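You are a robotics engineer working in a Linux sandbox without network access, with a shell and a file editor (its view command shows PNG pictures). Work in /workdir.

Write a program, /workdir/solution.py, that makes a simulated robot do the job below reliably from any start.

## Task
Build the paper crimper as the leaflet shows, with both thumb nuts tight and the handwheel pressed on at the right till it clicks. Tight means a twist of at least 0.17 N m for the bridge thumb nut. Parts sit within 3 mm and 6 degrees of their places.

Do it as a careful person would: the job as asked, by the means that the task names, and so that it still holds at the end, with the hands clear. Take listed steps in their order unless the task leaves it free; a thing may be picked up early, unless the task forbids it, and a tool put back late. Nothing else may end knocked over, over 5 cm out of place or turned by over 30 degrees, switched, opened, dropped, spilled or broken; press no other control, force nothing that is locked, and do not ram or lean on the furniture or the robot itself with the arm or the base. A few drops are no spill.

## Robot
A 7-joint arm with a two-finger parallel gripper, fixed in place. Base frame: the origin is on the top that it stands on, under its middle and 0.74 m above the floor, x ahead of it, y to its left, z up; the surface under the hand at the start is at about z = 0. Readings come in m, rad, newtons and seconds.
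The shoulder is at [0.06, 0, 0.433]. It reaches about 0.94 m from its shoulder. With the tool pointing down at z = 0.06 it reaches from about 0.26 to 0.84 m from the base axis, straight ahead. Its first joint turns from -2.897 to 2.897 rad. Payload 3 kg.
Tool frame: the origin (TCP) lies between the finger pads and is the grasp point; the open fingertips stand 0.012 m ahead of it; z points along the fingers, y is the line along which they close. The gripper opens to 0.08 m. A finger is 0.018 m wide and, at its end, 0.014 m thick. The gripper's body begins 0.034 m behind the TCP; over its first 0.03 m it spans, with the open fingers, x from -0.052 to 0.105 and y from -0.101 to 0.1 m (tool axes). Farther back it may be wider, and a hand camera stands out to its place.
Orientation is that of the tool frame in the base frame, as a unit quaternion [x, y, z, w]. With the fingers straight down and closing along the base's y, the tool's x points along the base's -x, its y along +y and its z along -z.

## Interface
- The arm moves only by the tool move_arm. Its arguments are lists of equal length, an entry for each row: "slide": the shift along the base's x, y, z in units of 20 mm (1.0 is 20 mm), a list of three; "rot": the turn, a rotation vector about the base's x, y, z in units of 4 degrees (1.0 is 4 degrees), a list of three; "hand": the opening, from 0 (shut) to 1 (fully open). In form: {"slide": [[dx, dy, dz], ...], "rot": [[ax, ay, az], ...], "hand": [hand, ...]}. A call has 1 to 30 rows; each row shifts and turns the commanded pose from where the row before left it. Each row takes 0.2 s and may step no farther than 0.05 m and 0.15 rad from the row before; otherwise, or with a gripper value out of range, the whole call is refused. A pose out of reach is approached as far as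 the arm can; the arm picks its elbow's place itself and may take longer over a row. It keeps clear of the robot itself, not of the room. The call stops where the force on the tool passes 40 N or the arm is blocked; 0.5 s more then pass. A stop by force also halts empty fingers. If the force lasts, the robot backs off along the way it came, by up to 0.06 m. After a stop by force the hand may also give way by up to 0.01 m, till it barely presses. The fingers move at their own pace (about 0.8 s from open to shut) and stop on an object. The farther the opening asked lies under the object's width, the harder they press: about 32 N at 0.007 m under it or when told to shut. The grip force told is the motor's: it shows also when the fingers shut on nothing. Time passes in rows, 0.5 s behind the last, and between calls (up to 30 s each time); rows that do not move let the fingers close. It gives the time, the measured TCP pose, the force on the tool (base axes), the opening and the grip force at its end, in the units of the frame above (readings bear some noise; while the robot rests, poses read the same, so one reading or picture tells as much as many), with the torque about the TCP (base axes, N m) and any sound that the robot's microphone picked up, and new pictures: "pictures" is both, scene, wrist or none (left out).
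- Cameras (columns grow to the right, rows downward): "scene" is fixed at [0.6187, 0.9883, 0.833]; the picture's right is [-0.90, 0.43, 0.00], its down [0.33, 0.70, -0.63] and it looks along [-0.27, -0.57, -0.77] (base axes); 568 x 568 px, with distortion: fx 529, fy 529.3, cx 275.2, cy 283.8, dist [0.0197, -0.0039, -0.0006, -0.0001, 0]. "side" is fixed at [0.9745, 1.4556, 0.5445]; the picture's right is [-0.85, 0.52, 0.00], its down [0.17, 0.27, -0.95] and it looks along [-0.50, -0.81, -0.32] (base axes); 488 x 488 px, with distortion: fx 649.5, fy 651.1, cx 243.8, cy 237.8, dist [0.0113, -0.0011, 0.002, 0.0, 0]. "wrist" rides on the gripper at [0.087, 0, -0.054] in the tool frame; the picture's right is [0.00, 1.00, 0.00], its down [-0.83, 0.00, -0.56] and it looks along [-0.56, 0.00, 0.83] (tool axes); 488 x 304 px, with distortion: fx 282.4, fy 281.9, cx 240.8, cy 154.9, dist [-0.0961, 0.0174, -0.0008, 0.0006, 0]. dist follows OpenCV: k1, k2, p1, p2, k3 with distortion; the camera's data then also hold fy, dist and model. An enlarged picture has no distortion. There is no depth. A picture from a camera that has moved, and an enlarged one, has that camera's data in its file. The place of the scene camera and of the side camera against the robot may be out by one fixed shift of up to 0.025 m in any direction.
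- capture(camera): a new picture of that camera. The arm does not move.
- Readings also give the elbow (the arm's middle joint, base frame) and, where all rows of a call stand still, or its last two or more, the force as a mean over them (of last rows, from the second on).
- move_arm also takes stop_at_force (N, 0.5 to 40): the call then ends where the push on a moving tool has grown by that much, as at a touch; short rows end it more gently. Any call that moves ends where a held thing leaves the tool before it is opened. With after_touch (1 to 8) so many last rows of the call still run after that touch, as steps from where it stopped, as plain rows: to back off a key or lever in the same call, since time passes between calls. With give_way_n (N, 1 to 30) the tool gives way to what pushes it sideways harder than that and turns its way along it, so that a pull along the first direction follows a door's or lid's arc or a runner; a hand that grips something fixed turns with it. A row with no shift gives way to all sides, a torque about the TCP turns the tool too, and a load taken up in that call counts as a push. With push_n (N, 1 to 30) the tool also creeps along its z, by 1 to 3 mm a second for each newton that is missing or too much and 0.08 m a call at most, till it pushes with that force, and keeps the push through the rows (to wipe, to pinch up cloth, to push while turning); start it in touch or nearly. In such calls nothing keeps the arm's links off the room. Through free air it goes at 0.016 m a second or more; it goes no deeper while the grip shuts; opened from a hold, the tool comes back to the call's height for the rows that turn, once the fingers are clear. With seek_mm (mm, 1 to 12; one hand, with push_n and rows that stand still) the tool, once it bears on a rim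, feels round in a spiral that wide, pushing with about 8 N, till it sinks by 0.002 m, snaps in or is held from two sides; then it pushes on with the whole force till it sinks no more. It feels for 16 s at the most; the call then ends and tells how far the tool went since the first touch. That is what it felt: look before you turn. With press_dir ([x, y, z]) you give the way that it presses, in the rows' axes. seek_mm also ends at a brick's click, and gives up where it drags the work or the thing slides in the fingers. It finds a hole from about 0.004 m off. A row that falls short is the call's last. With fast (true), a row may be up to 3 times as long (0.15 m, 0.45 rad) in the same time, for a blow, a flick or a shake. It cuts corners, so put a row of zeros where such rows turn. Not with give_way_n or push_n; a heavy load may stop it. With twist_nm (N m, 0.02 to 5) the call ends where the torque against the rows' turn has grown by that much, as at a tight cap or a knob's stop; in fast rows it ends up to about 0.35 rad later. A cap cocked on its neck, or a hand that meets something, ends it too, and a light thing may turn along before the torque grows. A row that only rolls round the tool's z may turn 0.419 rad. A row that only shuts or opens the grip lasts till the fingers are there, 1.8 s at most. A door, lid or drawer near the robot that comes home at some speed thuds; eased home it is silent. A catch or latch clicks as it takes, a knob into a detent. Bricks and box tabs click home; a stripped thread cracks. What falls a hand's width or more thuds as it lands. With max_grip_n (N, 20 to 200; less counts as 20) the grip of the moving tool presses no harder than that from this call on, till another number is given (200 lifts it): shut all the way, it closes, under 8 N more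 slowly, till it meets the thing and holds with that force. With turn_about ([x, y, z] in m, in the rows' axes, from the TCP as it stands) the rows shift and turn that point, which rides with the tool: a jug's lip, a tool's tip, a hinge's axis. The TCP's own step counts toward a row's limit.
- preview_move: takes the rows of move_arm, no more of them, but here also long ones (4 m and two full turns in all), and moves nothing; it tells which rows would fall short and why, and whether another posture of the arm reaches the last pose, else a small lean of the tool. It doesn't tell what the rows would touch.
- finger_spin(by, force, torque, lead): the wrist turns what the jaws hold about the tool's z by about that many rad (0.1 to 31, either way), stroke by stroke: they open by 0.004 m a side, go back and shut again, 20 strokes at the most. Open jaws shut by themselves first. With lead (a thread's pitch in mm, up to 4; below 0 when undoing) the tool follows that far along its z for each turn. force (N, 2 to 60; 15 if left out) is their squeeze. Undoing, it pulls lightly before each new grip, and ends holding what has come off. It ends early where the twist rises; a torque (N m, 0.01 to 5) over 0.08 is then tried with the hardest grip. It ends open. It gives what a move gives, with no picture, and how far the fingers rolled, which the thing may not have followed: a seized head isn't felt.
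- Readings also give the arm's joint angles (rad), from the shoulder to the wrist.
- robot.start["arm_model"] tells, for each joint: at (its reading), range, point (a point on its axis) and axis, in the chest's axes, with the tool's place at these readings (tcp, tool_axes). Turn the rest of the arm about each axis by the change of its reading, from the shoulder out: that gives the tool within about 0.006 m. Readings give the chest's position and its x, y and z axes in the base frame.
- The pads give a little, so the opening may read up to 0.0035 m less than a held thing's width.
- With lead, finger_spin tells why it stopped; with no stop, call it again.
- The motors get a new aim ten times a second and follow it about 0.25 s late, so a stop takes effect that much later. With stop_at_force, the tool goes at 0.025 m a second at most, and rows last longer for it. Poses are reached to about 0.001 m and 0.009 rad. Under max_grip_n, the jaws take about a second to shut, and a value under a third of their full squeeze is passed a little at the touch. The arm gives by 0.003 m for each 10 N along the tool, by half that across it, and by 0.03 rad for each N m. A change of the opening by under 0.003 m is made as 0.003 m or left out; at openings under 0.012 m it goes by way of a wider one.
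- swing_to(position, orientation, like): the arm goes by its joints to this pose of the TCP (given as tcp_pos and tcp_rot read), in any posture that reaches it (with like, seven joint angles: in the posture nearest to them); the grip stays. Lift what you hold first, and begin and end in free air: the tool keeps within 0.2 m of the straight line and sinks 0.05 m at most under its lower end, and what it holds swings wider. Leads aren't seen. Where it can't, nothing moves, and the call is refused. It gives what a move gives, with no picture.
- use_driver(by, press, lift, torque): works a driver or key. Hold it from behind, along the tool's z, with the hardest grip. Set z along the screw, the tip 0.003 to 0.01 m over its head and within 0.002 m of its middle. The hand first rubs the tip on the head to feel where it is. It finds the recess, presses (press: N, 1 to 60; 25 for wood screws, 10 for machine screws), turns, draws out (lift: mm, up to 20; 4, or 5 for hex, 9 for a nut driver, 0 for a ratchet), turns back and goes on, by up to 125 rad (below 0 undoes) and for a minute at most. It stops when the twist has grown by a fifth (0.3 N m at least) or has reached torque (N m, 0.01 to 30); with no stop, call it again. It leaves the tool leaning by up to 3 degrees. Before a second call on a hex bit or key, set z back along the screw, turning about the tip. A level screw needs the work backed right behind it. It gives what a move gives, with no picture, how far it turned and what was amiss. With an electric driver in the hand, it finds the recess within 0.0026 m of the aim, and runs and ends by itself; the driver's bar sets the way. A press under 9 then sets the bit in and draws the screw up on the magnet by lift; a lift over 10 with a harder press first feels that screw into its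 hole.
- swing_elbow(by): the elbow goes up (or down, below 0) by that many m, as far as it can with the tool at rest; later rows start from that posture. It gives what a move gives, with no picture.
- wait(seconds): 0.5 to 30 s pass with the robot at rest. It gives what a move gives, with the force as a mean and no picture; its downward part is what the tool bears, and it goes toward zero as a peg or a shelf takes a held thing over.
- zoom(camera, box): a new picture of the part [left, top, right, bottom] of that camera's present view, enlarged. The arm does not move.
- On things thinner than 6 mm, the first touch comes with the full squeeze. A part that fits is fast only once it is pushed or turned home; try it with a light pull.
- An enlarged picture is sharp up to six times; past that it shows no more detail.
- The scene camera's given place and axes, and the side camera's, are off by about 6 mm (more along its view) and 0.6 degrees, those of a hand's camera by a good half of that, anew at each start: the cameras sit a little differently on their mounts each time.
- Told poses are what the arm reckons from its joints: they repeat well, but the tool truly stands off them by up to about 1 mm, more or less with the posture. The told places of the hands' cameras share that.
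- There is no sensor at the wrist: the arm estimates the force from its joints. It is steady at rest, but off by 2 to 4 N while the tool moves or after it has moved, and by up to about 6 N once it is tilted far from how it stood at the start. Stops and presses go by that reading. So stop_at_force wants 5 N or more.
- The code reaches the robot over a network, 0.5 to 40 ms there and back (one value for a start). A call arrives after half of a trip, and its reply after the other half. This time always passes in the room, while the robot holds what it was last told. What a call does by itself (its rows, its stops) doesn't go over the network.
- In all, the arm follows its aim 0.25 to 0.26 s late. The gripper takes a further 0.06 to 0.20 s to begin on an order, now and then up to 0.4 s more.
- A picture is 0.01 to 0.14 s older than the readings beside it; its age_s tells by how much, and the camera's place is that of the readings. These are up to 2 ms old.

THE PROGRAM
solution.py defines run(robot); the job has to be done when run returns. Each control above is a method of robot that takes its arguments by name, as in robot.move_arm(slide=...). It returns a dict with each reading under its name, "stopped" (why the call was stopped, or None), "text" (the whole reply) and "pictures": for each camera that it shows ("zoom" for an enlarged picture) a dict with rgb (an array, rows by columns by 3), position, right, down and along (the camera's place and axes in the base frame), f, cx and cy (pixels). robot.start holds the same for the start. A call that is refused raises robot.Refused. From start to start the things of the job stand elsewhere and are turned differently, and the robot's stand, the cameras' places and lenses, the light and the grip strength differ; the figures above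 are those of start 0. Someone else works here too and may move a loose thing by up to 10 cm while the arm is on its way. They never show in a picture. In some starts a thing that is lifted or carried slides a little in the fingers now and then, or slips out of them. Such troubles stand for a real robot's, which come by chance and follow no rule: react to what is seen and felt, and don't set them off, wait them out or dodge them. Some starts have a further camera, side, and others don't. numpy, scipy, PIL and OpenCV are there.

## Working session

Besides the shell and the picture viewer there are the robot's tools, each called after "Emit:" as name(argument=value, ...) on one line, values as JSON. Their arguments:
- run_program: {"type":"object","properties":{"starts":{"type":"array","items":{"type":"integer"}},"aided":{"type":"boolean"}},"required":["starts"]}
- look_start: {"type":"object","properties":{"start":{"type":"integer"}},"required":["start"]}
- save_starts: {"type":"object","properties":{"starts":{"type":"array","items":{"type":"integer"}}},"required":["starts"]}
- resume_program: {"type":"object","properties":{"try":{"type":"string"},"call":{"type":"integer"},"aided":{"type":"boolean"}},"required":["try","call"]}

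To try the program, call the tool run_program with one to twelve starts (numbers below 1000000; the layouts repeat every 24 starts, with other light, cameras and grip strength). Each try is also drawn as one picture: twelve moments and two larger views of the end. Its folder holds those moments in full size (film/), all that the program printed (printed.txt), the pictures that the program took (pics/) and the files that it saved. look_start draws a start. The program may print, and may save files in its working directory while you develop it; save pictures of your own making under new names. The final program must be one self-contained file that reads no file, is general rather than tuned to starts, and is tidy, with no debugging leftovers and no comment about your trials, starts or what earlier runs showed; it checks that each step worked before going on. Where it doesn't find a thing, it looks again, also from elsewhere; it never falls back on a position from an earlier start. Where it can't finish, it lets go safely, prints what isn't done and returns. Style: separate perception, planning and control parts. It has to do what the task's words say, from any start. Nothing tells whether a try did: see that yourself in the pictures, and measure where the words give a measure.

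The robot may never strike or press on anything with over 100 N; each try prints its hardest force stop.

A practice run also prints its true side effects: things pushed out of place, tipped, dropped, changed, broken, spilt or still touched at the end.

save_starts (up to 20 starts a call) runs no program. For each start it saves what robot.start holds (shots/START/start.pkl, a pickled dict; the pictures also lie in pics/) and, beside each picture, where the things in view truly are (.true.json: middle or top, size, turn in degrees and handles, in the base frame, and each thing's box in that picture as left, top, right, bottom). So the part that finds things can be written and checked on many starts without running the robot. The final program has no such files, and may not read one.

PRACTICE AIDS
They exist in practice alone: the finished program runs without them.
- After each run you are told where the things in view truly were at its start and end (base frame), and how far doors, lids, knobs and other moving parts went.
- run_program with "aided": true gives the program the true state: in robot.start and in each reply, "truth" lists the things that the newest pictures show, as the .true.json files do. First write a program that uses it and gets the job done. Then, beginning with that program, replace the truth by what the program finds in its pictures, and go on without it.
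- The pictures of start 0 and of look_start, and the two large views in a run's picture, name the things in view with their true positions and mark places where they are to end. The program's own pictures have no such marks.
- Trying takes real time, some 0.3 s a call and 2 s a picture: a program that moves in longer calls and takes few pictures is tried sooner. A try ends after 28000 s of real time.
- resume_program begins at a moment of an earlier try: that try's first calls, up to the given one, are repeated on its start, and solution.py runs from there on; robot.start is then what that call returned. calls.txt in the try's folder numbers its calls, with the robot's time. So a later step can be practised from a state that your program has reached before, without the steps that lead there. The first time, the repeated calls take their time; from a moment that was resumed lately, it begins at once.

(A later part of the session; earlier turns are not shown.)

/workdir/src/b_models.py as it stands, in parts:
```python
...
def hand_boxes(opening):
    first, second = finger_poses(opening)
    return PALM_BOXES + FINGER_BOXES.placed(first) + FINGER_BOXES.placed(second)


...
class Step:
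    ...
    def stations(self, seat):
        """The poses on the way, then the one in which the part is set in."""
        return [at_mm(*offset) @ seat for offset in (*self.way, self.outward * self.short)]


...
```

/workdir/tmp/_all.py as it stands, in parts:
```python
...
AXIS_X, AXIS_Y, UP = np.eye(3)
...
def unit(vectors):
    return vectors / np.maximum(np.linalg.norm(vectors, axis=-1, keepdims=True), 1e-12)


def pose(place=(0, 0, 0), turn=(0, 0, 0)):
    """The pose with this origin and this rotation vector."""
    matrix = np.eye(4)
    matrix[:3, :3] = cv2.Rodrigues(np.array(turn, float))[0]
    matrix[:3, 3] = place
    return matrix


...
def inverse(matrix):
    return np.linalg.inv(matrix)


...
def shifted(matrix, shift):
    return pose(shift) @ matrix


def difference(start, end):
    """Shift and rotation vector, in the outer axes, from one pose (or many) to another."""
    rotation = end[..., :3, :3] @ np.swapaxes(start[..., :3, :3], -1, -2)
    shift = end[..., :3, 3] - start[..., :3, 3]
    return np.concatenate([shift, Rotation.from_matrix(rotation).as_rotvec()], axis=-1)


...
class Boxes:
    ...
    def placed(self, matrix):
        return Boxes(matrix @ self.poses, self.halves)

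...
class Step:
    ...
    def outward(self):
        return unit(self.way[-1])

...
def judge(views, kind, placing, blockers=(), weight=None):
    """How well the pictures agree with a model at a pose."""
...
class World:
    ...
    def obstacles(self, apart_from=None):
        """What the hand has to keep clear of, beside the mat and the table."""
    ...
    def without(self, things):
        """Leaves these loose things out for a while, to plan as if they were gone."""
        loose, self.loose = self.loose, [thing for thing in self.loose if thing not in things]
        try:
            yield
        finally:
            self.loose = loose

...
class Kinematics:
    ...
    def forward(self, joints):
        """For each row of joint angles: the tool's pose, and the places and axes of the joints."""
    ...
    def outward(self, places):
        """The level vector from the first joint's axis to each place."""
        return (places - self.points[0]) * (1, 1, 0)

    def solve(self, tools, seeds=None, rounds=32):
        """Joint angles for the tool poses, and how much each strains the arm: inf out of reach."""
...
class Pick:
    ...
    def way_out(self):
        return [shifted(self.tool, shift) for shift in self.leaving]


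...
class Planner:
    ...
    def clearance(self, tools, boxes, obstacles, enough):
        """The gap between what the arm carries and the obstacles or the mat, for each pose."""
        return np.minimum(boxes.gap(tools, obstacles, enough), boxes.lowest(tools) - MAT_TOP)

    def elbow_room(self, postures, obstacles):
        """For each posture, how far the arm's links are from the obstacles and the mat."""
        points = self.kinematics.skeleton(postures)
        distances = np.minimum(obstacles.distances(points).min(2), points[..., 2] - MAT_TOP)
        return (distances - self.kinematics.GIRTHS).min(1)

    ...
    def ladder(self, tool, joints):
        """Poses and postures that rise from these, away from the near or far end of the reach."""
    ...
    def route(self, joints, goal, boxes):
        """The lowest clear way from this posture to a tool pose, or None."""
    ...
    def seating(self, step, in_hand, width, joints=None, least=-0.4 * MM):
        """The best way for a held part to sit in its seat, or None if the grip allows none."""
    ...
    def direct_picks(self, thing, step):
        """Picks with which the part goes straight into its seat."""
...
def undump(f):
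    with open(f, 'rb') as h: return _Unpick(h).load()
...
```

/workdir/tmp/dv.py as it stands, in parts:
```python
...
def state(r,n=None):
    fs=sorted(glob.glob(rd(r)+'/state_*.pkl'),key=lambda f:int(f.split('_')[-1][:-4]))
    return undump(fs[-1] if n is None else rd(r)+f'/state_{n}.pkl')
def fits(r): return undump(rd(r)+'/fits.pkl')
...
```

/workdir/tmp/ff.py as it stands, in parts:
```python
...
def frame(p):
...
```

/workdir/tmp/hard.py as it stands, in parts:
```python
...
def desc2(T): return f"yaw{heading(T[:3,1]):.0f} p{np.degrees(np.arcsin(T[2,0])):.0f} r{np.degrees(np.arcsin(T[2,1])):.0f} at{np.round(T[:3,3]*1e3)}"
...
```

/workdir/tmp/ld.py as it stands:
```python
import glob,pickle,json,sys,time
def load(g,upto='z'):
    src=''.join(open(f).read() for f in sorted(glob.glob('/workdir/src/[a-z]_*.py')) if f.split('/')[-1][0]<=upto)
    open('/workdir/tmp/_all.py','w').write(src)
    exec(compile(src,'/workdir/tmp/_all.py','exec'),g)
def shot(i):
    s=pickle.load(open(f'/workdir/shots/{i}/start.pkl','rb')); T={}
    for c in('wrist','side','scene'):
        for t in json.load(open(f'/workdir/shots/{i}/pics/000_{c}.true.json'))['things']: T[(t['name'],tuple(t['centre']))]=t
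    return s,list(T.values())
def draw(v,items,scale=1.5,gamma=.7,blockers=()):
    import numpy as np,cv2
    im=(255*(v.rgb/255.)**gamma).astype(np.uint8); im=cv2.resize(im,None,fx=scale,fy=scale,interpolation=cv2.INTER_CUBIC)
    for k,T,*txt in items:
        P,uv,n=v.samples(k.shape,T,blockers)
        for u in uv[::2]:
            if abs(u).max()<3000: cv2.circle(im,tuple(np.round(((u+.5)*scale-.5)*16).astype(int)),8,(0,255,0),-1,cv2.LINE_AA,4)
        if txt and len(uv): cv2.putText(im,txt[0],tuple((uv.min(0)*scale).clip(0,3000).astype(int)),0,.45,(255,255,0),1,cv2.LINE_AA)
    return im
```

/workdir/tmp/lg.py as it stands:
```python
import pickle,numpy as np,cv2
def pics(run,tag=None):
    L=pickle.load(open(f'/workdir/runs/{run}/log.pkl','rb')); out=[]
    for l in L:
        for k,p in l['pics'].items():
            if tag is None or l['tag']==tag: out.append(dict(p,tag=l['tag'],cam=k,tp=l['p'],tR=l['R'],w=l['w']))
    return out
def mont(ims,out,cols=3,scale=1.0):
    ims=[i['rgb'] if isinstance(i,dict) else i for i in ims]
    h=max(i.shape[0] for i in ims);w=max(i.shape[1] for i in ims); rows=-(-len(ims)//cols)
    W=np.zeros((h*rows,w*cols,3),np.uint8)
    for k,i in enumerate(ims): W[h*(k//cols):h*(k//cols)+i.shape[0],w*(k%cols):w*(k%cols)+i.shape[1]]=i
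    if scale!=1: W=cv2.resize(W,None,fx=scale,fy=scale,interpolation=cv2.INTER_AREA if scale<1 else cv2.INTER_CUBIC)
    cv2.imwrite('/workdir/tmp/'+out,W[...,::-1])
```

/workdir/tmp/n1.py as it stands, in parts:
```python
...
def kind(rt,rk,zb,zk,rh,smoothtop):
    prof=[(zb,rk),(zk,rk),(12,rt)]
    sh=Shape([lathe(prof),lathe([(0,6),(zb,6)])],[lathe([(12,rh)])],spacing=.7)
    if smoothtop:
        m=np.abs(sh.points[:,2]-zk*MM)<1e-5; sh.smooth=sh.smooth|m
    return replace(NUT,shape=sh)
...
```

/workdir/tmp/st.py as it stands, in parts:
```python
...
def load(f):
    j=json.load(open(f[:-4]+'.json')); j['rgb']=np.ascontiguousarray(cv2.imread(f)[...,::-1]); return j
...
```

View /workdir/runs/055_start57/film.png

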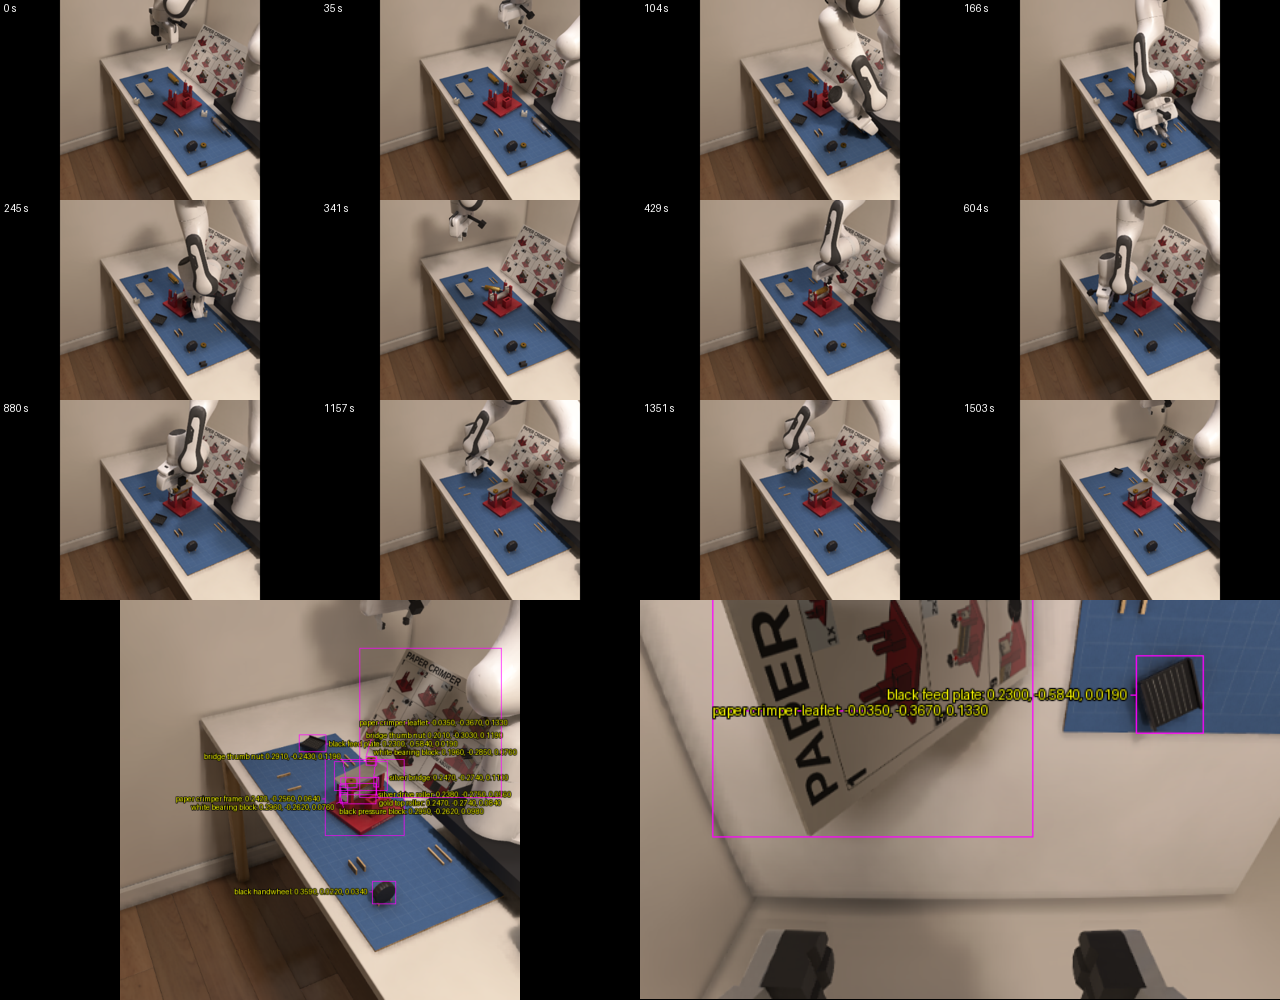

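```bash
cd /workdir/tmp; cat dv.py; ls ../runs/055_start57/state_*; cat hard.py
```

```text
import os; os.environ['OMP_NUM_THREADS']='1'; os.environ['OPENBLAS_NUM_THREADS']='1'
import glob,sys
from ld import draw,shot
from lg import mont
_src=''.join(open(f).read() for f in sorted(glob.glob('/workdir/src/[a-z]_*.py')))+open('/workdir/dev/tail.py').read()
open('/workdir/tmp/_all.py','w').write(_src); exec(compile(_src,'/workdir/tmp/_all.py','exec'))
def rd(r):
    if isinstance(r,tuple): return f"/workdir/runs/{r[0]:03d}_start{r[1]}"
    return sorted(glob.glob(f'/workdir/runs/{int(r):03d}_*' if str(r).isdigit() else f'/workdir/runs/*{r}'))[-1]
def state(r,n=None):
    fs=sorted(glob.glob(rd(r)+'/state_*.pkl'),key=lambda f:int(f.split('_')[-1][:-4]))
    return undump(fs[-1] if n is None else rd(r)+f'/state_{n}.pkl')
def fits(r): return undump(rd(r)+'/fits.pkl')
def show(r,idx,cols=3,scale=1.0,gamma=.7):
    F=fits(r); ims=[]
    for i in idx:
        name,views,kind,T,B,a=F[i]; im=draw(views[-1],[(kind,T)],scale,gamma,B); cv2.putText(im,f'{i} {name[6:]}',(3,15),0,.5,(255,255,0)); ims.append(im)
    mont(ims,'a.png',cols)
if __name__=='__main__': show(sys.argv[1],list(map(int,sys.argv[2:])))
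../runs/055_start57/state_121.pkl
../runs/055_start57/state_126.pkl
../runs/055_start57/state_146.pkl
../runs/055_start57/state_151.pkl
../runs/055_start57/state_157.pkl
../runs/055_start57/state_173.pkl
../runs/055_start57/state_200.pkl
../runs/055_start57/state_204.pkl
../runs/055_start57/state_23.pkl
../runs/055_start57/state_230.pkl
../runs/055_start57/state_234.pkl
../runs/055_start57/state_255.pkl
../runs/055_start57/state_260.pkl
../runs/055_start57/state_287.pkl
../runs/055_start57/state_291.pkl
../runs/055_start57/state_312.pkl
../runs/055_start57/state_347.pkl
../runs/055_start57/state_352.pkl
../runs/055_start57/state_367.pkl
../runs/055_start57/state_390.pkl
../runs/055_start57/state_395.pkl
../runs/055_start57/state_410.pkl
../runs/055_start57/state_433.pkl
../runs/055_start57/state_455.pkl
../runs/055_start57/state_477.pkl
../runs/055_start57/state_504.pkl
../runs/055_start57/state_531.pkl
../runs/055_start57/state_553.pkl
../runs/055_start57/state_580.pkl
../runs/055_start57/state_602.pkl
../runs/055_start57/state_624.pkl
../runs/055_start57/state_651.pkl
../runs/055_start57/state_673.pkl
../runs/055_start57/state_95.pkl
../runs/055_start57/state_99.pkl
from dv import *
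TR={12:(0,472,97),14:(285,296,46),17:(6,477,91),19:(-21,434,87),21:(457,33,3),9:(-35,-367,94)}
def fixw(W,k):
    t=TR[k]; W.leaflet=Thing(LEAFLET,pose((t[0]*MM,t[1]*MM,0))@turned(UP,t[2]),doubt=4*MM); W.strikes=[]
def case(k):
    if k==9:
        b,_,(th,view)=undump('/workdir/dev/s35.pkl'); fixw(b.world,9); return b,b.world,b.planner,STEPS[0],th
    start,n,idn=CASES[k]
    b,_,a = state((41,start),n); W=b.world; step=a[0]; fixw(W,k)
    T=undump(rd((41,start))+'/ids.pkl')[idn][1] if k!=19 else pose((.2097,.1798,.0237))@turned(UP,90)
    th=min([t for t in W.loose if t.kind is step.kind], key=lambda t:np.linalg.norm(t.pose[:3,3]-T[:3,3]))
    th.pose=T; th.doubt=0
    if k==14: th.pose=shifted(straightened(th.kind,th.pose,10),UP*0.0017)
    return b,W,b.planner,step,th
CASES={12:(12,101,3),14:(14,371,16),17:(17,225,10),21:(21,158,5),19:(19,101,3)}
def desc2(T): return f"yaw{heading(T[:3,1]):.0f} p{np.degrees(np.arcsin(T[2,0])):.0f} r{np.degrees(np.arcsin(T[2,1])):.0f} at{np.round(T[:3,3]*1e3)}"
def dp(b,th,p):
    P=b.planner; W=b.world; h=hand_boxes(p.opening); g=h.gap(p.tool[None],W.obstacles(th),.02)[0]; gp=h.gap(p.tool[None],PLINTH_BOXES,.03)[0]
    r=P.route(b.arm.joints,p.stand_off,h); q=P.kinematics.solve(p.way_out[-1][None])[0][0]
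    r2=P.route(q,pose((.45,0,.35))@POINTING_DOWN,h+th.kind.boxes.placed(p.in_hand))
    return f"{desc2(p.tool)} w{p.width*1e3:.0f}/{p.opening*1e3:.0f} skew{apart(inverse(p.tool)@th.pose,p.in_hand)[1]:.0f} out{np.round(p.leaving[-1]*1e3)} c{p.cost:.1f} gap{g*1e3:.1f} plinth{gp*1e3:.1f} route {r is not None:d}{r2 is not None:d}"
if __name__=='__main__':
  for k in map(int,sys.argv[1:]):
    b,W,P,step,th=case(k)
    print('==',k,th.kind.name,np.round(th.middle*1e3),np.round(th.pose[2,:3],2))
    for name,f in [x for x in (('useful',lambda:itertools.islice(P.useful_picks(th,step),4)),('free',lambda:P.freeing_picks(th)[:8]),('rake',lambda:P.rakings(th)[:10])) if x[0] in os.environ.get('W','useful free rake')]:
        t0=time.time(); L=list(f()); print(name,f'{time.time()-t0:.0f}s')
        with W.without([th]):
            for p in L: print('   ',dp(b,th,p))
```

```bash
cd /workdir/tmp; cat > r57.py <<'EOF'
from hard import *
b,_,a=state((55,57),477); W=b.world; P=b.planner; step=a[0]
th=[t for t in W.loose if t.kind is step.kind][0]; th.doubt=0
for p in itertools.islice(P.direct_picks(th,step),8):
  with W.without([th]):
    q=P.kinematics.solve(p.way_out[-1][None])[0][0]
    seat=P.seating(step,p.in_hand,p.width,q)
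    way=[W.frame.pose@s@inverse(p.in_hand) for s in step.stations(seat)]
    boxes=hand_boxes(p.width)+th.kind.boxes.placed(p.in_hand)
    gj,st=P.kinematics.solve(way[0][None]); obs=W.obstacles()
    L=P.ladder(way[0],gj[0])
    print(desc2(p.tool),'->',desc2(way[0]),'route',P.route(q,way[0],boxes) is not None,'q',np.round(gj[0],2),'elbow',np.round(P.elbow_room(gj,obs),3), 'c',round(p.cost,1))
    print('   ladder clear',np.round(P.clearance(L[0],boxes,obs,.05)*1e3),'elb',np.round(P.elbow_room(L[1],obs)*1e3))
print(P.least_height)
EOF
python r57.py; sed -n 1,140p ../src/b_models.py | grep -n -i "plinth\|SURROUND\|self" | head -40
```

```text
yaw30 p10 r0 at[ 221. -567.   33.] -> yaw13 p10 r0 at[ 228. -195.  141.] route False q [ 0.06  0.15 -0.74  2.97  0.81  0.3  -0.15] elbow [0.06] c 2.9
   ladder clear [11.] elb [60.]
yaw30 p-10 r0 at[ 240. -600.   34.] -> yaw-167 p-10 r-0 at[ 228. -196.  142.] route False q [ 0.1   0.15 -0.78  2.97  0.82  0.3  -3.29] elbow [0.06] c 3.1
   ladder clear [11.] elb [60.]
yaw-150 p-10 r0 at[ 221. -567.   34.] -> yaw-167 p-10 r-0 at[ 228. -196.  142.] route False q [ 0.1   0.15 -0.78  2.97  0.82  0.3  -3.29] elbow [0.06] c 3.4
   ladder clear [11.] elb [60.]
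yaw-150 p10 r0 at[ 240. -600.   33.] -> yaw13 p10 r0 at[ 228. -195.  141.] route False q [ 0.06  0.15 -0.74  2.97  0.81  0.3  -0.15] elbow [0.06] c 3.4
   ladder clear [11.] elb [60.]
yaw30 p0 r0 at[ 225. -575.   33.] -> yaw13 p0 r0 at[ 230. -204.  140.] route False q [-0.42  0.17 -0.14  2.97  1.17  0.03 -0.39] elbow [0.058] c 3.5
   ladder clear [11.] elb [58.]
yaw-150 p0 r0 at[ 235. -592.   33.] -> yaw13 p0 r0 at[ 230. -204.  140.] route False q [-0.42  0.17 -0.14  2.97  1.17  0.03 -0.39] elbow [0.058] c 3.9
   ladder clear [11.] elb [58.]
0.1
51:    def __init__(self, solids):
52:        self.hulls = [ConvexHull(solid * MM) for solid in solids]
53:        self.corners = np.concatenate([hull.points for hull in self.hulls])
54:        self.faces = [hull.equations[np.unique(hull.equations.round(5) + 0.0, axis=0,
55:                                               return_index=True)[1]] for hull in self.hulls]
56:        self.planes = np.concatenate(self.faces)
57:        self.firsts = np.cumsum([0] + [len(faces) for faces in self.faces[:-1]])
58:        self.middle = (self.corners.min(0) + self.corners.max(0)) / 2
59:        self.radius = np.linalg.norm(self.corners - self.middle, axis=1).max()
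61:    def hides(self, points, eye):
62:        heights = points @ self.planes[:, :3].T + self.planes[:, 3] + 2e-5
63:        slopes = unit(eye - points) @ self.planes[:, :3].T
66:        enters = np.maximum.reduceat(np.where(slopes < 0, crossings, -9), self.firsts, axis=1)
67:        leaves = np.minimum.reduceat(np.where(slopes > 0, crossings, 9), self.firsts, axis=1)
71:    def within(self, points):
74:                         for faces in self.faces], axis=1)
80:    def __init__(self, solids, marks=(), spacing=1.0):
82:        edges = np.array([*self._creases(), *self._outlines(marks)])
91:        keep = (owners < 0) | self._outer(points, tangents, normals[:, 0], owners)
92:        self.points, self.tangents, self.normals = points[keep], tangents[keep], normals[keep]
93:        self.smooth, self.drawn = edges[edge, 12][keep] > 0, owners[keep] < 0
94:        lattice = grid(*np.linspace(self.corners.min(0), self.corners.max(0), 12).T[:, 1:-1])
95:        inner = lattice[self.within(lattice).any(1)]
96:        self.filling = inner[np.linspace(0, len(inner) - 1, 37).astype(int)]
98:    def _creases(self):
99:        for owner, hull in enumerate(self.hulls):
115:    def _outer(self, points, tangents, normals, owners):
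118:        around = np.array([self.within(points + 1e-4 * (np.cos(a) * normals + np.sin(a) * across))
124:    def visible(self, eye):
126:        facing = np.einsum("ni,nki->nk", eye - self.points, self.normals)
127:        showing = np.where(self.smooth, facing.prod(1) < 0, (facing > 0).any(1) | self.drawn)
129:        return index[~self.hides(self.points[index], eye)]
```

```bash
cd /workdir/tmp; cat >> r57.py <<'EOF'
K=P.kinematics; tool=way[0]
rises=np.arange(6)*.03; o=K.outward(tool[:3,3]); r=np.linalg.norm(o); print(r, K.points[0], K.low, K.high)
sh=np.clip(np.clip(r,.33,.68)-r,-.4*rises,.8*rises); rungs=np.array([shifted(tool,a*UP+s*unit(o)) for a,s in zip(rises,sh)])
for n in (10,32):
    q,s=K.solve(rungs,gj[0],n); print(np.round(q,2),s, np.round(difference(K.forward(q)[0],rungs)*1e3,1))
EOF
python r57.py | tail -28
```

```text
yaw30 p0 r0 at[ 225. -575.   33.] -> yaw13 p0 r0 at[ 230. -204.  140.] route False q [-0.42  0.17 -0.14  2.97  1.17  0.03 -0.39] elbow [0.058] c 3.5
   ladder clear [11.] elb [58.]
yaw-150 p0 r0 at[ 235. -592.   33.] -> yaw13 p0 r0 at[ 230. -204.  140.] route False q [-0.42  0.17 -0.14  2.97  1.17  0.03 -0.39] elbow [0.058] c 3.9
   ladder clear [11.] elb [58.]
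0.1
0.26601138765651733 [6.000e-02 1.000e-04 4.329e-01] [-2.79234 -1.65788 -0.8      0.51    -2.79234 -0.50596 -3.57774] [2.79234 1.65788 0.8     2.96687 2.79234 3.05414 2.00694]
[[-0.42  0.17 -0.14  2.97  1.17  0.03 -0.39]
 [ 0.15  0.12 -0.8   2.97  0.84  0.13 -0.13]
 [-0.1  -0.15 -0.8   2.97 -0.4   0.3   0.73]
 [-0.22 -0.26 -0.77  2.93 -0.42  0.44  0.75]
 [-0.3  -0.38 -0.69  2.92 -0.44  0.58  0.77]
 [-0.39 -0.48 -0.57  2.9  -0.39  0.69  0.74]] [2.19060325        inf        inf 2.88155131 2.27912162 1.57516232] [[ -0.    0.    0.    0.    0.    0. ]
 [ -2.7   3.2  10.8   1.4  11.9   0.1]
 [-23.1 -16.   -2.9  11.7  -5.  -96. ]
 [ -0.    0.    0.   -0.    0.   -0. ]
 [ -0.    0.    0.   -0.    0.   -0. ]
 [ -0.    0.    0.    0.    0.    0. ]]
[[-0.42  0.17 -0.14  2.97  1.17  0.03 -0.39]
 [ 0.15  0.12 -0.8   2.97  0.84  0.13 -0.13]
 [-0.1  -0.15 -0.8   2.97 -0.4   0.3   0.73]
 [-0.79 -0.2  -0.1   2.94 -0.04  0.41  0.49]
 [-0.8  -0.32 -0.09  2.94 -0.05  0.53  0.5 ]
 [-0.82 -0.42 -0.07  2.92 -0.04  0.65  0.49]] [2.19055785        inf        inf 1.32936667 1.27689174 1.1517558 ] [[ -0.    0.    0.    0.    0.    0. ]
 [ -2.7   3.2  10.8   1.4  11.9   0.1]
 [-23.1 -16.   -2.9  11.8  -5.  -96. ]
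 [  0.   -0.   -0.   -0.   -0.   -0. ]
 [  0.   -0.    0.   -0.   -0.    0. ]
 [  0.   -0.    0.   -0.   -0.   -0. ]]
```

```bash
cd /workdir; for s in 57 36; do ./dt 55 $s 170 | grep -B9 -A6 "isn't where" | cut -c1-170; echo; done; ./dt 55 36 170 | grep -B6 -A3 "no clear"; echo; ./dt 55 38 260 | grep -B6 -A4 "40 N\|passe"; grep -c leant runs/055*/dev.txt
```

```text
  #144 [52] held block q0.91 (s0.89 c0.81 v0.77 e89) d0.1 -0.3 0.1 -0.1 -0.3 -0.1
  #145 [53] frame frame q0.73 (s0.66 c0.78 v0.87 e532) d0.2 0.0 -0.0 -0.0 -0.0 0.1
#146 t298 enter 
  #151 [54] seated block q0.94 (s0.92 c0.82 v0.61 e80) d-0.1 -0.0 0.1 0.1 0.2 -0.1
#151 t308 do ===== 3 gold top roller
  #153 [55] loose roller q0.90 (s0.85 c0.89 v1.00 e146) d0.8 2.5 1.9 -1.2 6.9 1.0 at [ 173.5 -476.1   23.8] up[-0.  0.  1.]
  #153 [56] loose roller q0.90 (s0.85 c0.89 v1.00 e147) d-0.0 0.1 0.6 0.6 0.6 0.0 at [ 173.5 -476.1   23.8] up[-0.  0.  1.]
  #153 ID5 gold top roller q0.90 up[-0.  0.  1.] hd90 
  #157 [57] loose roller q0.73 (s0.62 c0.86 v1.00 e226) d-0.1 0.1 -0.2 -0.2 -0.1 0.1 at [ 173.4 -476.    23.6] up[-0. -0.  1.]
Setback: the gold top roller isn't where it was.
#157 t317 do ===== 3 gold top roller
  #160 [58] loose roller q0.88 (s0.83 c0.90 v1.00 e143) d-0.5 0.4 0.0 0.0 -0.0 -0.1 at [ 172.9 -475.7   23.8] up[-0. -0.  1.]
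  #160 ID6 gold top roller q0.88 up[-0. -0.  1.] hd90 
  #164 [59] loose roller q0.72 (s0.61 c0.85 v1.00 e195) d0.1 0.1 0.1 -0.1 -0.1 0.0 at [ 173.  -475.6   23.8] up[-0. -0.  1.]
#164 t325 take gold top roller p-0 r-0 w28 [0. 0.] c1.3
  #172 swing_to {} z0.1728 f[-0.4, -0.1, 0.0] w0.0  the held thing left the tool; the commande heard: thud

  #112 [44] loose roller q0.77 (s0.65 c0.90 v1.00 e247) d0.1 0.3 -0.1 -0.1 -0.0 -0.0 at [196.4 173.   23.7] up[-0. -0.  1.]
#112 t210 take gold top roller p40 r-0 w28 [20. 19.] c3.8
#118 t220 put_down 
  #119 [45] held roller q0.85 (s0.76 c0.95 v0.69 e94) d4.5 0.5 -5.2 -0.3 1.4 0.3
  #123 [46] held roller q0.89 (s0.83 c0.96 v0.69 e96) d-0.4 0.1 1.4 0.2 0.0 -0.3
  #129 [47] loose roller q0.84 (s0.77 c0.86 v1.00 e147) d4.4 4.8 0.0 0.1 -0.1 -0.0 at [277.7 255.2  19.8] up[ 0. -0.  1.]
  #129 [48] loose roller q0.84 (s0.77 c0.86 v1.00 e147) d0.0 -0.0 0.2 5.2 6.5 0.1 at [277.7 255.2  19.8] up[ 0. -0.  1.]
  #129 ID4 gold top roller q0.84 up[ 0. -0.  1.] hd45 
  #133 [49] loose roller q0.68 (s0.56 c0.83 v1.00 e220) d0.0 -0.0 -0.0 0.1 0.0 -0.0 at [277.8 255.2  19.7] up[0. 0. 1.]
Setback: the gold top roller isn't where it was.
#133 t241 do ===== 3 gold top roller
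  #136 [50] loose roller q0.81 (s0.73 c0.87 v1.00 e134) d-0.0 0.3 -0.0 -0.1 0.1 0.1 at [277.7 255.4  19.8] up[-0.  0.  1.]
  #136 ID5 gold top roller q0.81 up[-0.  0.  1.] hd45 
  #140 [51] loose roller q0.69 (s0.58 c0.83 v1.00 e212) d0.0 -0.2 0.3 0.1 -0.1 -0.2 at [277.7 255.2  20. ] up[0. 0. 1.]
#140 t254 take gold top roller p-10 r-0 w28 [-0.  4.] c0.4
  #150 [52] frame frame q0.68 (s0.64 c0.74 v0.59 e363) d0.3 -0.1 -0.0 -0.1 -0.1 0.1

  #166 [60] loose block q0.85 (s0.77 c0.99 v1.00 e107) d0.1 0.1 0.4 0.0 -0.0 0.1 at [399.3 704.5  14.3] up[0. 0. 1.]
#166 t292 take black pressure block p-10 r-0 w16 [10. 12.] c3.2
#173 t303 put_down 
  #174 [61] held block q0.82 (s0.76 c0.98 v0.86 e53) d-0.2 0.3 -0.4 0.0 0.1 0.1
  #178 [62] held block q0.88 (s0.83 c1.00 v0.93 e63) d0.0 -0.7 0.0 -0.1 -0.3 -0.1
  #179 move_arm {'stop_at_force': 7} z0.0273 f[-0.5, -0.3, 0.1] w0.015  row 16: the force on the tool changed by a 
Setback: there is no clear way.
#181 t319 do ===== 4 black pressure block
  #185 [63] loose block q0.83 (s0.72 c1.00 v1.00 e77) d-0.4 2.4 -0.0 -0.0 -0.0 -0.3 at [273.6 276.8  14. ] up[-0. -0.  1.]
  #185 [64] loose block q0.83 (s0.72 c1.00 v1.00 e78) d-0.1 -0.4 1.5 0.7 0.2 0.0 at [273.6 276.8  14. ] up[-0. -0.  1.]

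  #106 [41] seated block q0.91 (s0.88 c0.92 v0.80 e92) d-0.3 -0.4 0.0 0.1 -0.3 -0.1
#106 t202 do ===== 3 gold top roller
  #110 [42] loose roller q0.86 (s0.78 c0.93 v0.83 e137) d1.4 0.5 2.9 0.8 -0.5 -0.2 at [276.   40.8  23.7] up[0. 0. 1.]
  #110 ID3 gold top roller q0.86 up[0. 0. 1.] hd46 
  #114 [43] loose roller q0.77 (s0.67 c0.86 v1.00 e199) d-0.1 0.1 -0.1 -0.0 0.0 -0.0 at [275.9  40.9  23.6] up[-0. -0.  1.]
#114 t213 take gold top roller p10 r15 w28 [0. 6.] c2.7
  #119 move_arm {} z0.03 f[-1.8, -0.1, 1.2] w0.0272  row 2: the force on the tool passed its li 
  #124 [44] frame frame q0.79 (s0.71 c0.83 v0.67 e470) d0.0 0.0 -0.0 -0.1 0.1 -0.0
  #125 [45] held roller q0.80 (s0.72 c0.83 v0.74 e102) d-0.2 -0.5 -0.7 -0.0 0.7 -0.3
  #127 [46] held roller q0.77 (s0.68 c0.83 v0.78 e96) d-0.1 0.2 -0.2 -0.0 -0.3 -0.0
  #128 [47] frame frame q0.67 (s0.73 c0.67 v0.64 e443) d-0.0 0.1 0.0 -0.0 0.0 0.0
runs/055_start36/dev.txt:0
runs/055_start38/dev.txt:0
runs/055_start41/dev.txt:0
runs/055_start43/dev.txt:0
runs/055_start45/dev.txt:0
runs/055_start57/dev.txt:0
```

```bash
cd /workdir; sed -n 140,375p src/b_models.py
```

```text
    twins: list = field(default_factory=list)     # turns that leave it looking the same
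    spindle: np.ndarray = None                    # its axis, where it is round
    stand: float = 0.0                            # the height of its stand on the mat
    widths: dict = field(default_factory=dict)    # mm across, by the axis that the jaws close along
    waist: tuple = (0, 0, 0)                      # mm, where it is best gripped

    def depth(self, up):
        """How far it reaches below its origin with this direction of its own pointing up."""
        return -(self.shape.corners @ up).min()

    def foot(self, placing):
        """The height of its lowest point."""
        return placing[2, 3] - self.depth(placing[2, :3])

    def alike(self, placing):
        return [placing] + [placing @ twin for twin in self.twins]

    def nearest(self, placing, reference):
        """Of the poses in which it looks as in this one, the one turned least from a reference."""
        twins = self.alike(placing)
        if self.spindle is not None:
            spins = [difference(twin, reference)[3:] @ twin[:3, :3] @ self.spindle for twin in twins]
            twins = [twin @ pose(turn=self.spindle * spin) for twin, spin in zip(twins, spins)]
        return min(twins, key=lambda twin: apart(twin, reference)[1])

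    def tilt(self, placing):
        """By how many degrees it is tilted from the way that it stands in the crimper."""
        if self.spindle is not None:
            rise = np.clip(placing[2, :3] @ self.spindle, -1, 1)
            return abs(np.degrees(np.arcsin(rise)) - 90 * self.spindle[2])
        return np.degrees(np.arccos(np.clip(max(twin[2, 2] for twin in self.alike(placing)), -1, 1)))

    def mismatch(self, first, second):
        """By how many m and degrees two poses of it differ, as far as that shows."""
        distance = np.linalg.norm(carry(first, self.shape.middle) - carry(second, self.shape.middle))
        turns = [first[:3, :3].T @ other[:3, :3] for other in self.alike(second)]
        cosine = max((np.trace(turn) - 1) / 2 if self.spindle is None
                     else self.spindle @ turn @ self.spindle for turn in turns)
        return distance, np.degrees(np.arccos(np.clip(cosine, -1, 1)))

    def matches(self, first, second):
        distance, angle = self.mismatch(first, second)
        return distance < 2.5 * MM and angle < 7


ROLLER_Y = 17.5       # mm from the frame's middle to the line of the rollers
POST_X = 51.0
STUD_Y = 19.0
SOCKET_Y = -32.5
THREAD_PITCH = 1.0 * MM
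FRAME_FLOOR = 16.1 * MM
MAT_TOP = 6 * MM
MAT_HALF = np.array([0.38, 0.16])
HALF_TURN = turned(UP, 180)


def fork(x0, x1, half, floor, mouth, top, flare, y=0.0):
    """The two prongs beside a slot that takes a roller's shaft."""
    outline = [(5.3, floor), (half, floor), (half, top), (flare, top), (5.3, mouth)]
    return [prism_x(x0, x1, [(y + side * d, z) for d, z in outline]) for side in SIDES]


def frame_kind():
    y, k = ROLLER_Y, SOCKET_Y
    solids = [cushion(75, 67.5, 2.4, 16.1, 3.8), cuboid(-20, 20, k - 13, k + 13, 16.1, 43.8)]
    spans = [(-75, 75, -67.5, 67.5, 0, 16.1), (-20, 20, k - 13, k + 13, 16, 59.6)]
    for s in SIDES:
        solids.append(cuboid(s * 43.1, s * 58.8, y - 25.9, y + 25.9, 16.1, 44.7))
        solids += fork(s * 43.1, s * 58.8, 25.9, 44.7, 52.6, 55.4, 7.7, y)
        spans.append((s * 43.1, s * 58.8, y - 26, y + 26, 16, 55.4))
        for t in SIDES:
            solids.append(stack(*[(z, s * (46.5 + dx), s * (55.4 - dx), y + t * inner, y + t * 25.9)
                                  for z, dx, inner in [(55.4, 0, 10.3), (97.9, 0, 10.3),
                                                       (100, 1.05, 12.2)]]))
            spans.append((s * 46.5, s * 55.5, y + t * 10.3, y + t * 26, 55, 100))
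        solids.append(lathe([(100, 3), (114.4, 3), (116, 2)], (s * POST_X, y + s * STUD_Y, 0)))
        spans.append((s * 48, s * 54, y + s * 16, y + s * 22, 100, 116))
        solids.append(prism_y(k - 13, k + 13, [(s * x, z) for x, z in [
            (12.5, 43.8), (20, 43.8), (20, 59.6), (13.6, 59.6), (12.5, 58.2)]]))
        solids.append(prism_x(-12.5, 12.5, [(k + s * d, z) for d, z in [
            (5.45, 43.8), (13, 43.8), (13, 59.6), (6.55, 59.6), (5.45, 58.2)]]))
    return Kind("frame", "red", Shape(solids, spacing=2.5), Boxes.of(*spans), [UP])


def roller_kind(name, colour, right_end, twins):
    """A fluted roller along x with the given profiles of shaft at its right end."""
    profiles = [[(-41.8, 13.7), (41.8, 13.7)], [(-62, 4.4), (-61.4, 4.95), (-41.8, 4.95)], *right_end]
    shape = Shape([lathe(profile, along_x=True) for profile in profiles], spacing=1.2)
    boxes = Boxes.of((-42, 42, -14, 14, -14, 14), (-62, right_end[-1][-1][0], -5, 5, -5, 5))
    return Kind(name, colour, shape, boxes, [UP], twins, AXIS_X, 4 * MM, {1: 28})


def bearing_kind():
    solids = []
    for x0, x1, half in [(-4.95, 4.95, 9.95), (4.95, 8, 14), (-8, -4.95, 14)]:
        solids += [cuboid(x0, x1, -half, half, 0, 17.4), *fork(x0, x1, half, 17.4, 25.9, 28, 7.2)]
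    return Kind("white bearing block", "bright", Shape(solids, spacing=0.8),
                Boxes.of((-8, 8, -14, 14, 0, 28)), [UP, AXIS_X, AXIS_Y, -UP], [HALF_TURN],
                widths={0: 16, 1: 28}, waist=(0, 0, 14))


def pressure_kind():
    solids = [cuboid(-5, 5, -9.9, 9.9, 0, 16)] + [cuboid(5 * s, 8 * s, -14, 14, 0, 16) for s in SIDES]
    flips = [at_mm(z=16) @ turned(axis, 180) for axis in (AXIS_X, AXIS_Y)]
    return Kind("black pressure block", "black", Shape(solids, spacing=0.7),
                Boxes.of((-8, 8, -14, 14, 0, 16)), [UP, AXIS_X, AXIS_Y], [HALF_TURN, *flips],
                widths={0: 16, 1: 28}, waist=(0, 0, 8))


def bridge_kind():
    plate = np.concatenate([rounded(66, 27, 6.8, z) for z in (0, 7)])
    holes = [lathe([(z, 3)], (s * POST_X, s * STUD_Y, 0)) for s in SIDES for z in (0, 7)]
    return Kind("silver bridge", "bright", Shape([plate], holes, spacing=1.2),
                Boxes.of((-66, 66, -27, 27, 0, 7)), [UP, -UP], [HALF_TURN], stand=7.5 * MM,
                widths={1: 54}, waist=(0, 0, 3.5))


def nut_kind():
    solids = [lathe([(2.4, 11.95), (12, 11.55)]), lathe([(0, 7), (2.4, 7)])]
    shape = Shape(solids, [lathe([(z, 3.2)]) for z in (0, 12)], spacing=0.7)
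    return Kind("thumb nut", "gold", shape, Boxes.of((-12, 12, -12, 12, 0, 12)), [UP, AXIS_X, -UP],
                [], UP, widths={1: 24.5}, waist=(0, 0, 7))


def feed_kind():
    solids = [cuboid(-28, 28, -30, 30, 15.5, 19.3), cuboid(-12, 12, -5, 5, 0, 15.5)]
    solids += [cuboid(25 * s, 28 * s, -30, 30, 19.3, 25) for s in SIDES]
    boxes = Boxes.of((-28, 28, -30, 30, 15.5, 25), (-12, 12, -5, 5, 0, 15.5))
    lines = [stack((19.3, x - 0.3, x + 0.3, -27.5, 27.5))[[0, 1, 3, 2]] for x in (-19.05, 0, 19.05)]
    tipped = unit(np.array([0, 15.5, 25]))
    return Kind("feed plate", "black", Shape(solids, lines, 1.2), boxes, [UP, tipped, -UP],
                [HALF_TURN], widths={0: 56, 1: 60}, waist=(0, 0, 20))


def wheel_kind():
    disc = lathe([(-4, 23), (-2, 24.7), (10, 24.7), (12, 23)], along_x=True)
    hub = lathe([(-12, 10), (-4, 10)], along_x=True)
    shape = Shape([disc, hub], [lathe([(-12, 4.2)], along_x=True)])
    boxes = Boxes.of((-4, 12, -25, 25, -25, 25), (-12, -4, -10, 10, -10, 10))
    return Kind("handwheel", "black", shape, boxes, [UP, -AXIS_X, AXIS_X], [], AXIS_X, 3 * MM,
                {1: 50}, (4, 0, 0))


FRAME = frame_kind()
DRIVE_ROLLER = roller_kind("silver drive roller", "bright",
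                           [[(41.8, 4.95), (66, 4.95)], [(66, 4), (75, 4), (78, 3)]], [])
TOP_ROLLER = roller_kind("gold top roller", "gold", [[(41.8, 4.95), (61.4, 4.95), (62, 4.4)]],
                         [HALF_TURN])
BEARING = bearing_kind()
PRESSURE = pressure_kind()
BRIDGE = bridge_kind()
NUT = nut_kind()
FEED_PLATE = feed_kind()
WHEEL = wheel_kind()
PART_KINDS = [BRIDGE, DRIVE_ROLLER, TOP_ROLLER, FEED_PLATE, WHEEL, NUT, BEARING, PRESSURE]

# The mat, with the rails and stands that are fixed on it, the leaflet on its +y side, and the tub
# and two walls around it.
MAT_SPAN = (-380, 380, -160, 160, 0, 6)
MAT = Kind("mat", "blue", Shape([cuboid(*MAT_SPAN)], spacing=8), Boxes.of(MAT_SPAN), [UP])
RAIL_SPANS = [(150, 188, y - 2.5, y + 2.5, 6, 22) for y in (-88, -66)]
STAND_BOXES = Boxes.of(*RAIL_SPANS).grown(2 * MM) + Boxes.of(
    (190, 250, 98, 122, 6, 15), (-250, -190, 98, 122, 6, 15), (-240, -160, -100, -60, 6, 15),
    (272, 288, -96.5, -63.5, 6, 14))
RAIL_BODY = Body([cuboid(*span) for span in RAIL_SPANS])
SURROUNDINGS = Boxes.of((465, 800, 80, 500, 0, 200), (-1200, -665, -1500, 1500, 0, 1500),
                        (-1200, 1500, 560, 1200, 0, 1500))
LEAFLET_STRIP = Boxes.of((-320, 320, 210, 560, 0, 270))     # kept clear of while it isn't found

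# The leaflet leans back from its lower edge. It is found by the red patches of its drawings,
# and measured by the lines that are ruled between them.
LEAFLET_FACE = at_mm(0, -95, 2) @ turned(AXIS_X, 60)
LEAFLET_PATCHES = MM * np.array([
    (-150, 207), (-46, 203), (55, 201), (156, 201), (-148, 112), (-47, 111), (54, 111),
    (150, 104), (-186, 22), (-19, 30), (96, 25), (148, 25)])
LEAFLET_LINES = MM * np.concatenate([grid(spread(200, 8), (8, 95.5, 183, 270.5), [0]),
                                     grid(spread(202, 101), range(100, 270, 5), [0]),
                                     grid((-202, -101, 50.5, 202), range(12, 92, 5), [0])])
LEAFLET = Kind("leaflet", "bright", Shape([prism_x(-210, 210, [(-96, 0), (58, 265), (97, 0)])], spacing=9),
               Boxes.of((-210, 210, 0, 305, -60, 0)).placed(LEAFLET_FACE)
               + Boxes.of((-210, 210, 55, 97, 0, 265)), [UP])

# The robot's own plinth, column and post, in the base frame.
PLINTH_SPANS = [(-150, 150, -125, 215, 68, 102), (-100, 125, -75, 75, 0, 330),
                (-210, -100, 120, 220, 100, 1200)]
PLINTH_BOXES = Boxes.of(*PLINTH_SPANS)
PLINTH_BODY = Body([cuboid(*span) for span in PLINTH_SPANS])

# The hand, in the tool frame. A finger is given as it stands with the jaws shut.
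FULL_OPENING = 0.08
PLAY = 10 * MM        # how much wider than a thing the jaws open
POINTING_DOWN = turned(AXIS_Y, 180)
FINGERTIP = 12 * MM
PAD_HALF = 9 * MM
FINGER_BODY = Body([stack((11, -9.5, 9.5, 0.1, 14.5), (-8, -10, 10, 0.1, 16),
                          (-24, -12, 12, 0.1, 27), (-36, -12, 12, 0.1, 27))])
FINGER_BOXES = Boxes.of((-9, 9, 0, 14, -8, 12), (-10, 10, 0, 21, -18, -8),
                        (-10.5, 10.5, 0, 26, -34, -18))
PALM_BOXES = (Boxes.of((-22, 22, -102, 102, -52, -34), (-27, 27, -102, 102, -78, -52),
                       (-32, 32, -102, 102, -105, -78), (-52, -20, -17, 17, -88, -48),
                       (-44, 44, -48, 96, -210, -105), (-52, 52, -52, 52, -290, -170))
              + Boxes.of((-28, 28, -6, 6, -6, 6)).placed(at_mm(56, 0, -83.5) @ turned(AXIS_Y, -25.6))
              + Boxes.of((-14, 14, -14, 14, -14, 14)).placed(at_mm(94, 0, -66) @ turned(AXIS_Y, -34)))


def finger_poses(opening):
    return [side @ pose((0, opening / 2, 0)) for side in (np.eye(4), HALF_TURN)]


def hand_boxes(opening):
    first, second = finger_poses(opening)
    return PALM_BOXES + FINGER_BOXES.placed(first) + FINGER_BOXES.placed(second)


@dataclass(eq=False)
class Step:
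    """One picture of the leaflet: a part, its seat in the frame and its way there."""
    kind: Kind
    seat: np.ndarray
    way: list                 # mm from the seat, in the frame's axes: where the part halts
    short: float = 0.3        # mm short of the seat at which the part is set in

    @property
    def outward(self):
        return unit(self.way[-1])

    def stations(self, seat):
        """The poses on the way, then the one in which the part is set in."""
        return [at_mm(*offset) @ seat for offset in (*self.way, self.outward * self.short)]


def from_above(*heights):
    return np.outer(heights, UP)


STEPS = [
```

```bash
cd /workdir/tmp; cat > l38.py <<'EOF'
import pickle
L=pickle.load(open('../runs/055_start38/log.pkl','rb'))
for i in range(115,122):
    n,kw,o=L[i]; print(i+1,n,kw.get('hand',[0])[:1],len(kw.get('hand',[])),o.get('tcp_pos'),o.get('ft_force'),o.get('gripper_width'),o.get('grasp_force'),o.get('stopped'))
EOF
python l38.py
cat > rv.py <<'EOF'
from dv import *
rows=[]
for d in sorted(glob.glob('/workdir/runs/055_*')):
    F=undump(d+'/fits.pkl')
    for name,views,kind,T,B,a in F:
        if name=='refit_loose' and len(views)==2:
            j=judge(views[1:],kind,T,B)
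            neg=[]
            for sh in (0.014,0.025,0.05):
                ang=np.random.rand()*6.28; G=shifted(T,sh*np.array([np.cos(ang),np.sin(ang),0]))
                k=judge(views[1:],kind,G,B); neg.append((k.support,k.quality))
            rows.append((kind.name,j.support,j.quality,j.seen,*np.ravel(neg)))
    del F
for k in sorted({r[0] for r in rows}):
    A=np.array([r[1:] for r in rows if r[0]==k]); print(k,len(A),'sup',np.round(np.sort(A[:,0])[:3],2),'q',np.round(np.sort(A[:,1])[:3],2),'neg max',np.round(A[:,3:].max(0),2))
EOF
python rv.py
```

```text
116 move_arm [np.float64(0.475)] 3 [0.2878, 0.0385, 0.0623] [-1.7, 1.1, 0.0] 0.0382 0.0 None
117 move_arm [np.float64(0.475)] 7 [0.2785, 0.0412, 0.0292] [-1.4, 0.9, -0.3] 0.0382 0.1 None
118 move_arm [np.float64(0.475)] 2 [0.2779, 0.0404, 0.0296] [-1.8, 1.3, 0.1] 0.0382 0.0 None
119 move_arm [0.0] 2 [0.2782, 0.0403, 0.03] [-1.8, -0.1, 1.2] 0.0272 31.2 stopped in row 2: the force on the tool passed its limit at 40 N (the readings are from after the stop); the commanded pose is now the measured one
120 move_arm [0.0] 5 [0.2779, 0.0404, 0.0546] [-1.9, 0.5, -2.9] 0.0272 31.0 None
121 move_arm [0.0] 4 [0.3715, 0.0582, 0.1749] [-2.1, 0.5, -3.0] 0.0272 30.9 None
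122 swing_to [0] 0 [0.5077, 0.1083, 0.1775] [-2.2, 0.3, -2.3] 0.0272 31.1 None
black pressure block 17 sup [0.78 0.8  0.82] q [0.83 0.85 0.86] neg max [0.32 0.19 0.27 0.14 0.23 0.06]
feed plate 22 sup [0.63 0.68 0.69] q [0.49 0.74 0.79] neg max [0.38 0.41 0.33 0.22 0.23 0.09]
gold top roller 12 sup [0.34 0.4  0.42] q [0.5  0.55 0.56] neg max [0.27 0.25 0.43 0.51 0.21 0.14]
handwheel 12 sup [0.57 0.59 0.6 ] q [0.68 0.69 0.71] neg max [0.2  0.16 0.16 0.09 0.18 0.04]
silver bridge 7 sup [0.65 0.85 0.93] q [0.77 0.86 0.95] neg max [0.34 0.33 0.1  0.09 0.27 0.1 ]
silver drive roller 20 sup [0.39 0.47 0.48] q [0.45 0.54 0.61] neg max [0.3  0.38 0.35 0.44 0.32 0.2 ]
thumb nut 19 sup [0.82 0.83 0.85] q [0.78 0.89 0.9 ] neg max [0.23 0.12 0.24 0.05 0.23 0.05]
white bearing block 14 sup [0.71 0.73 0.85] q [0.65 0.75 0.81] neg max [0.26 0.17 0.21 0.14 0.2  0.2 ]
```

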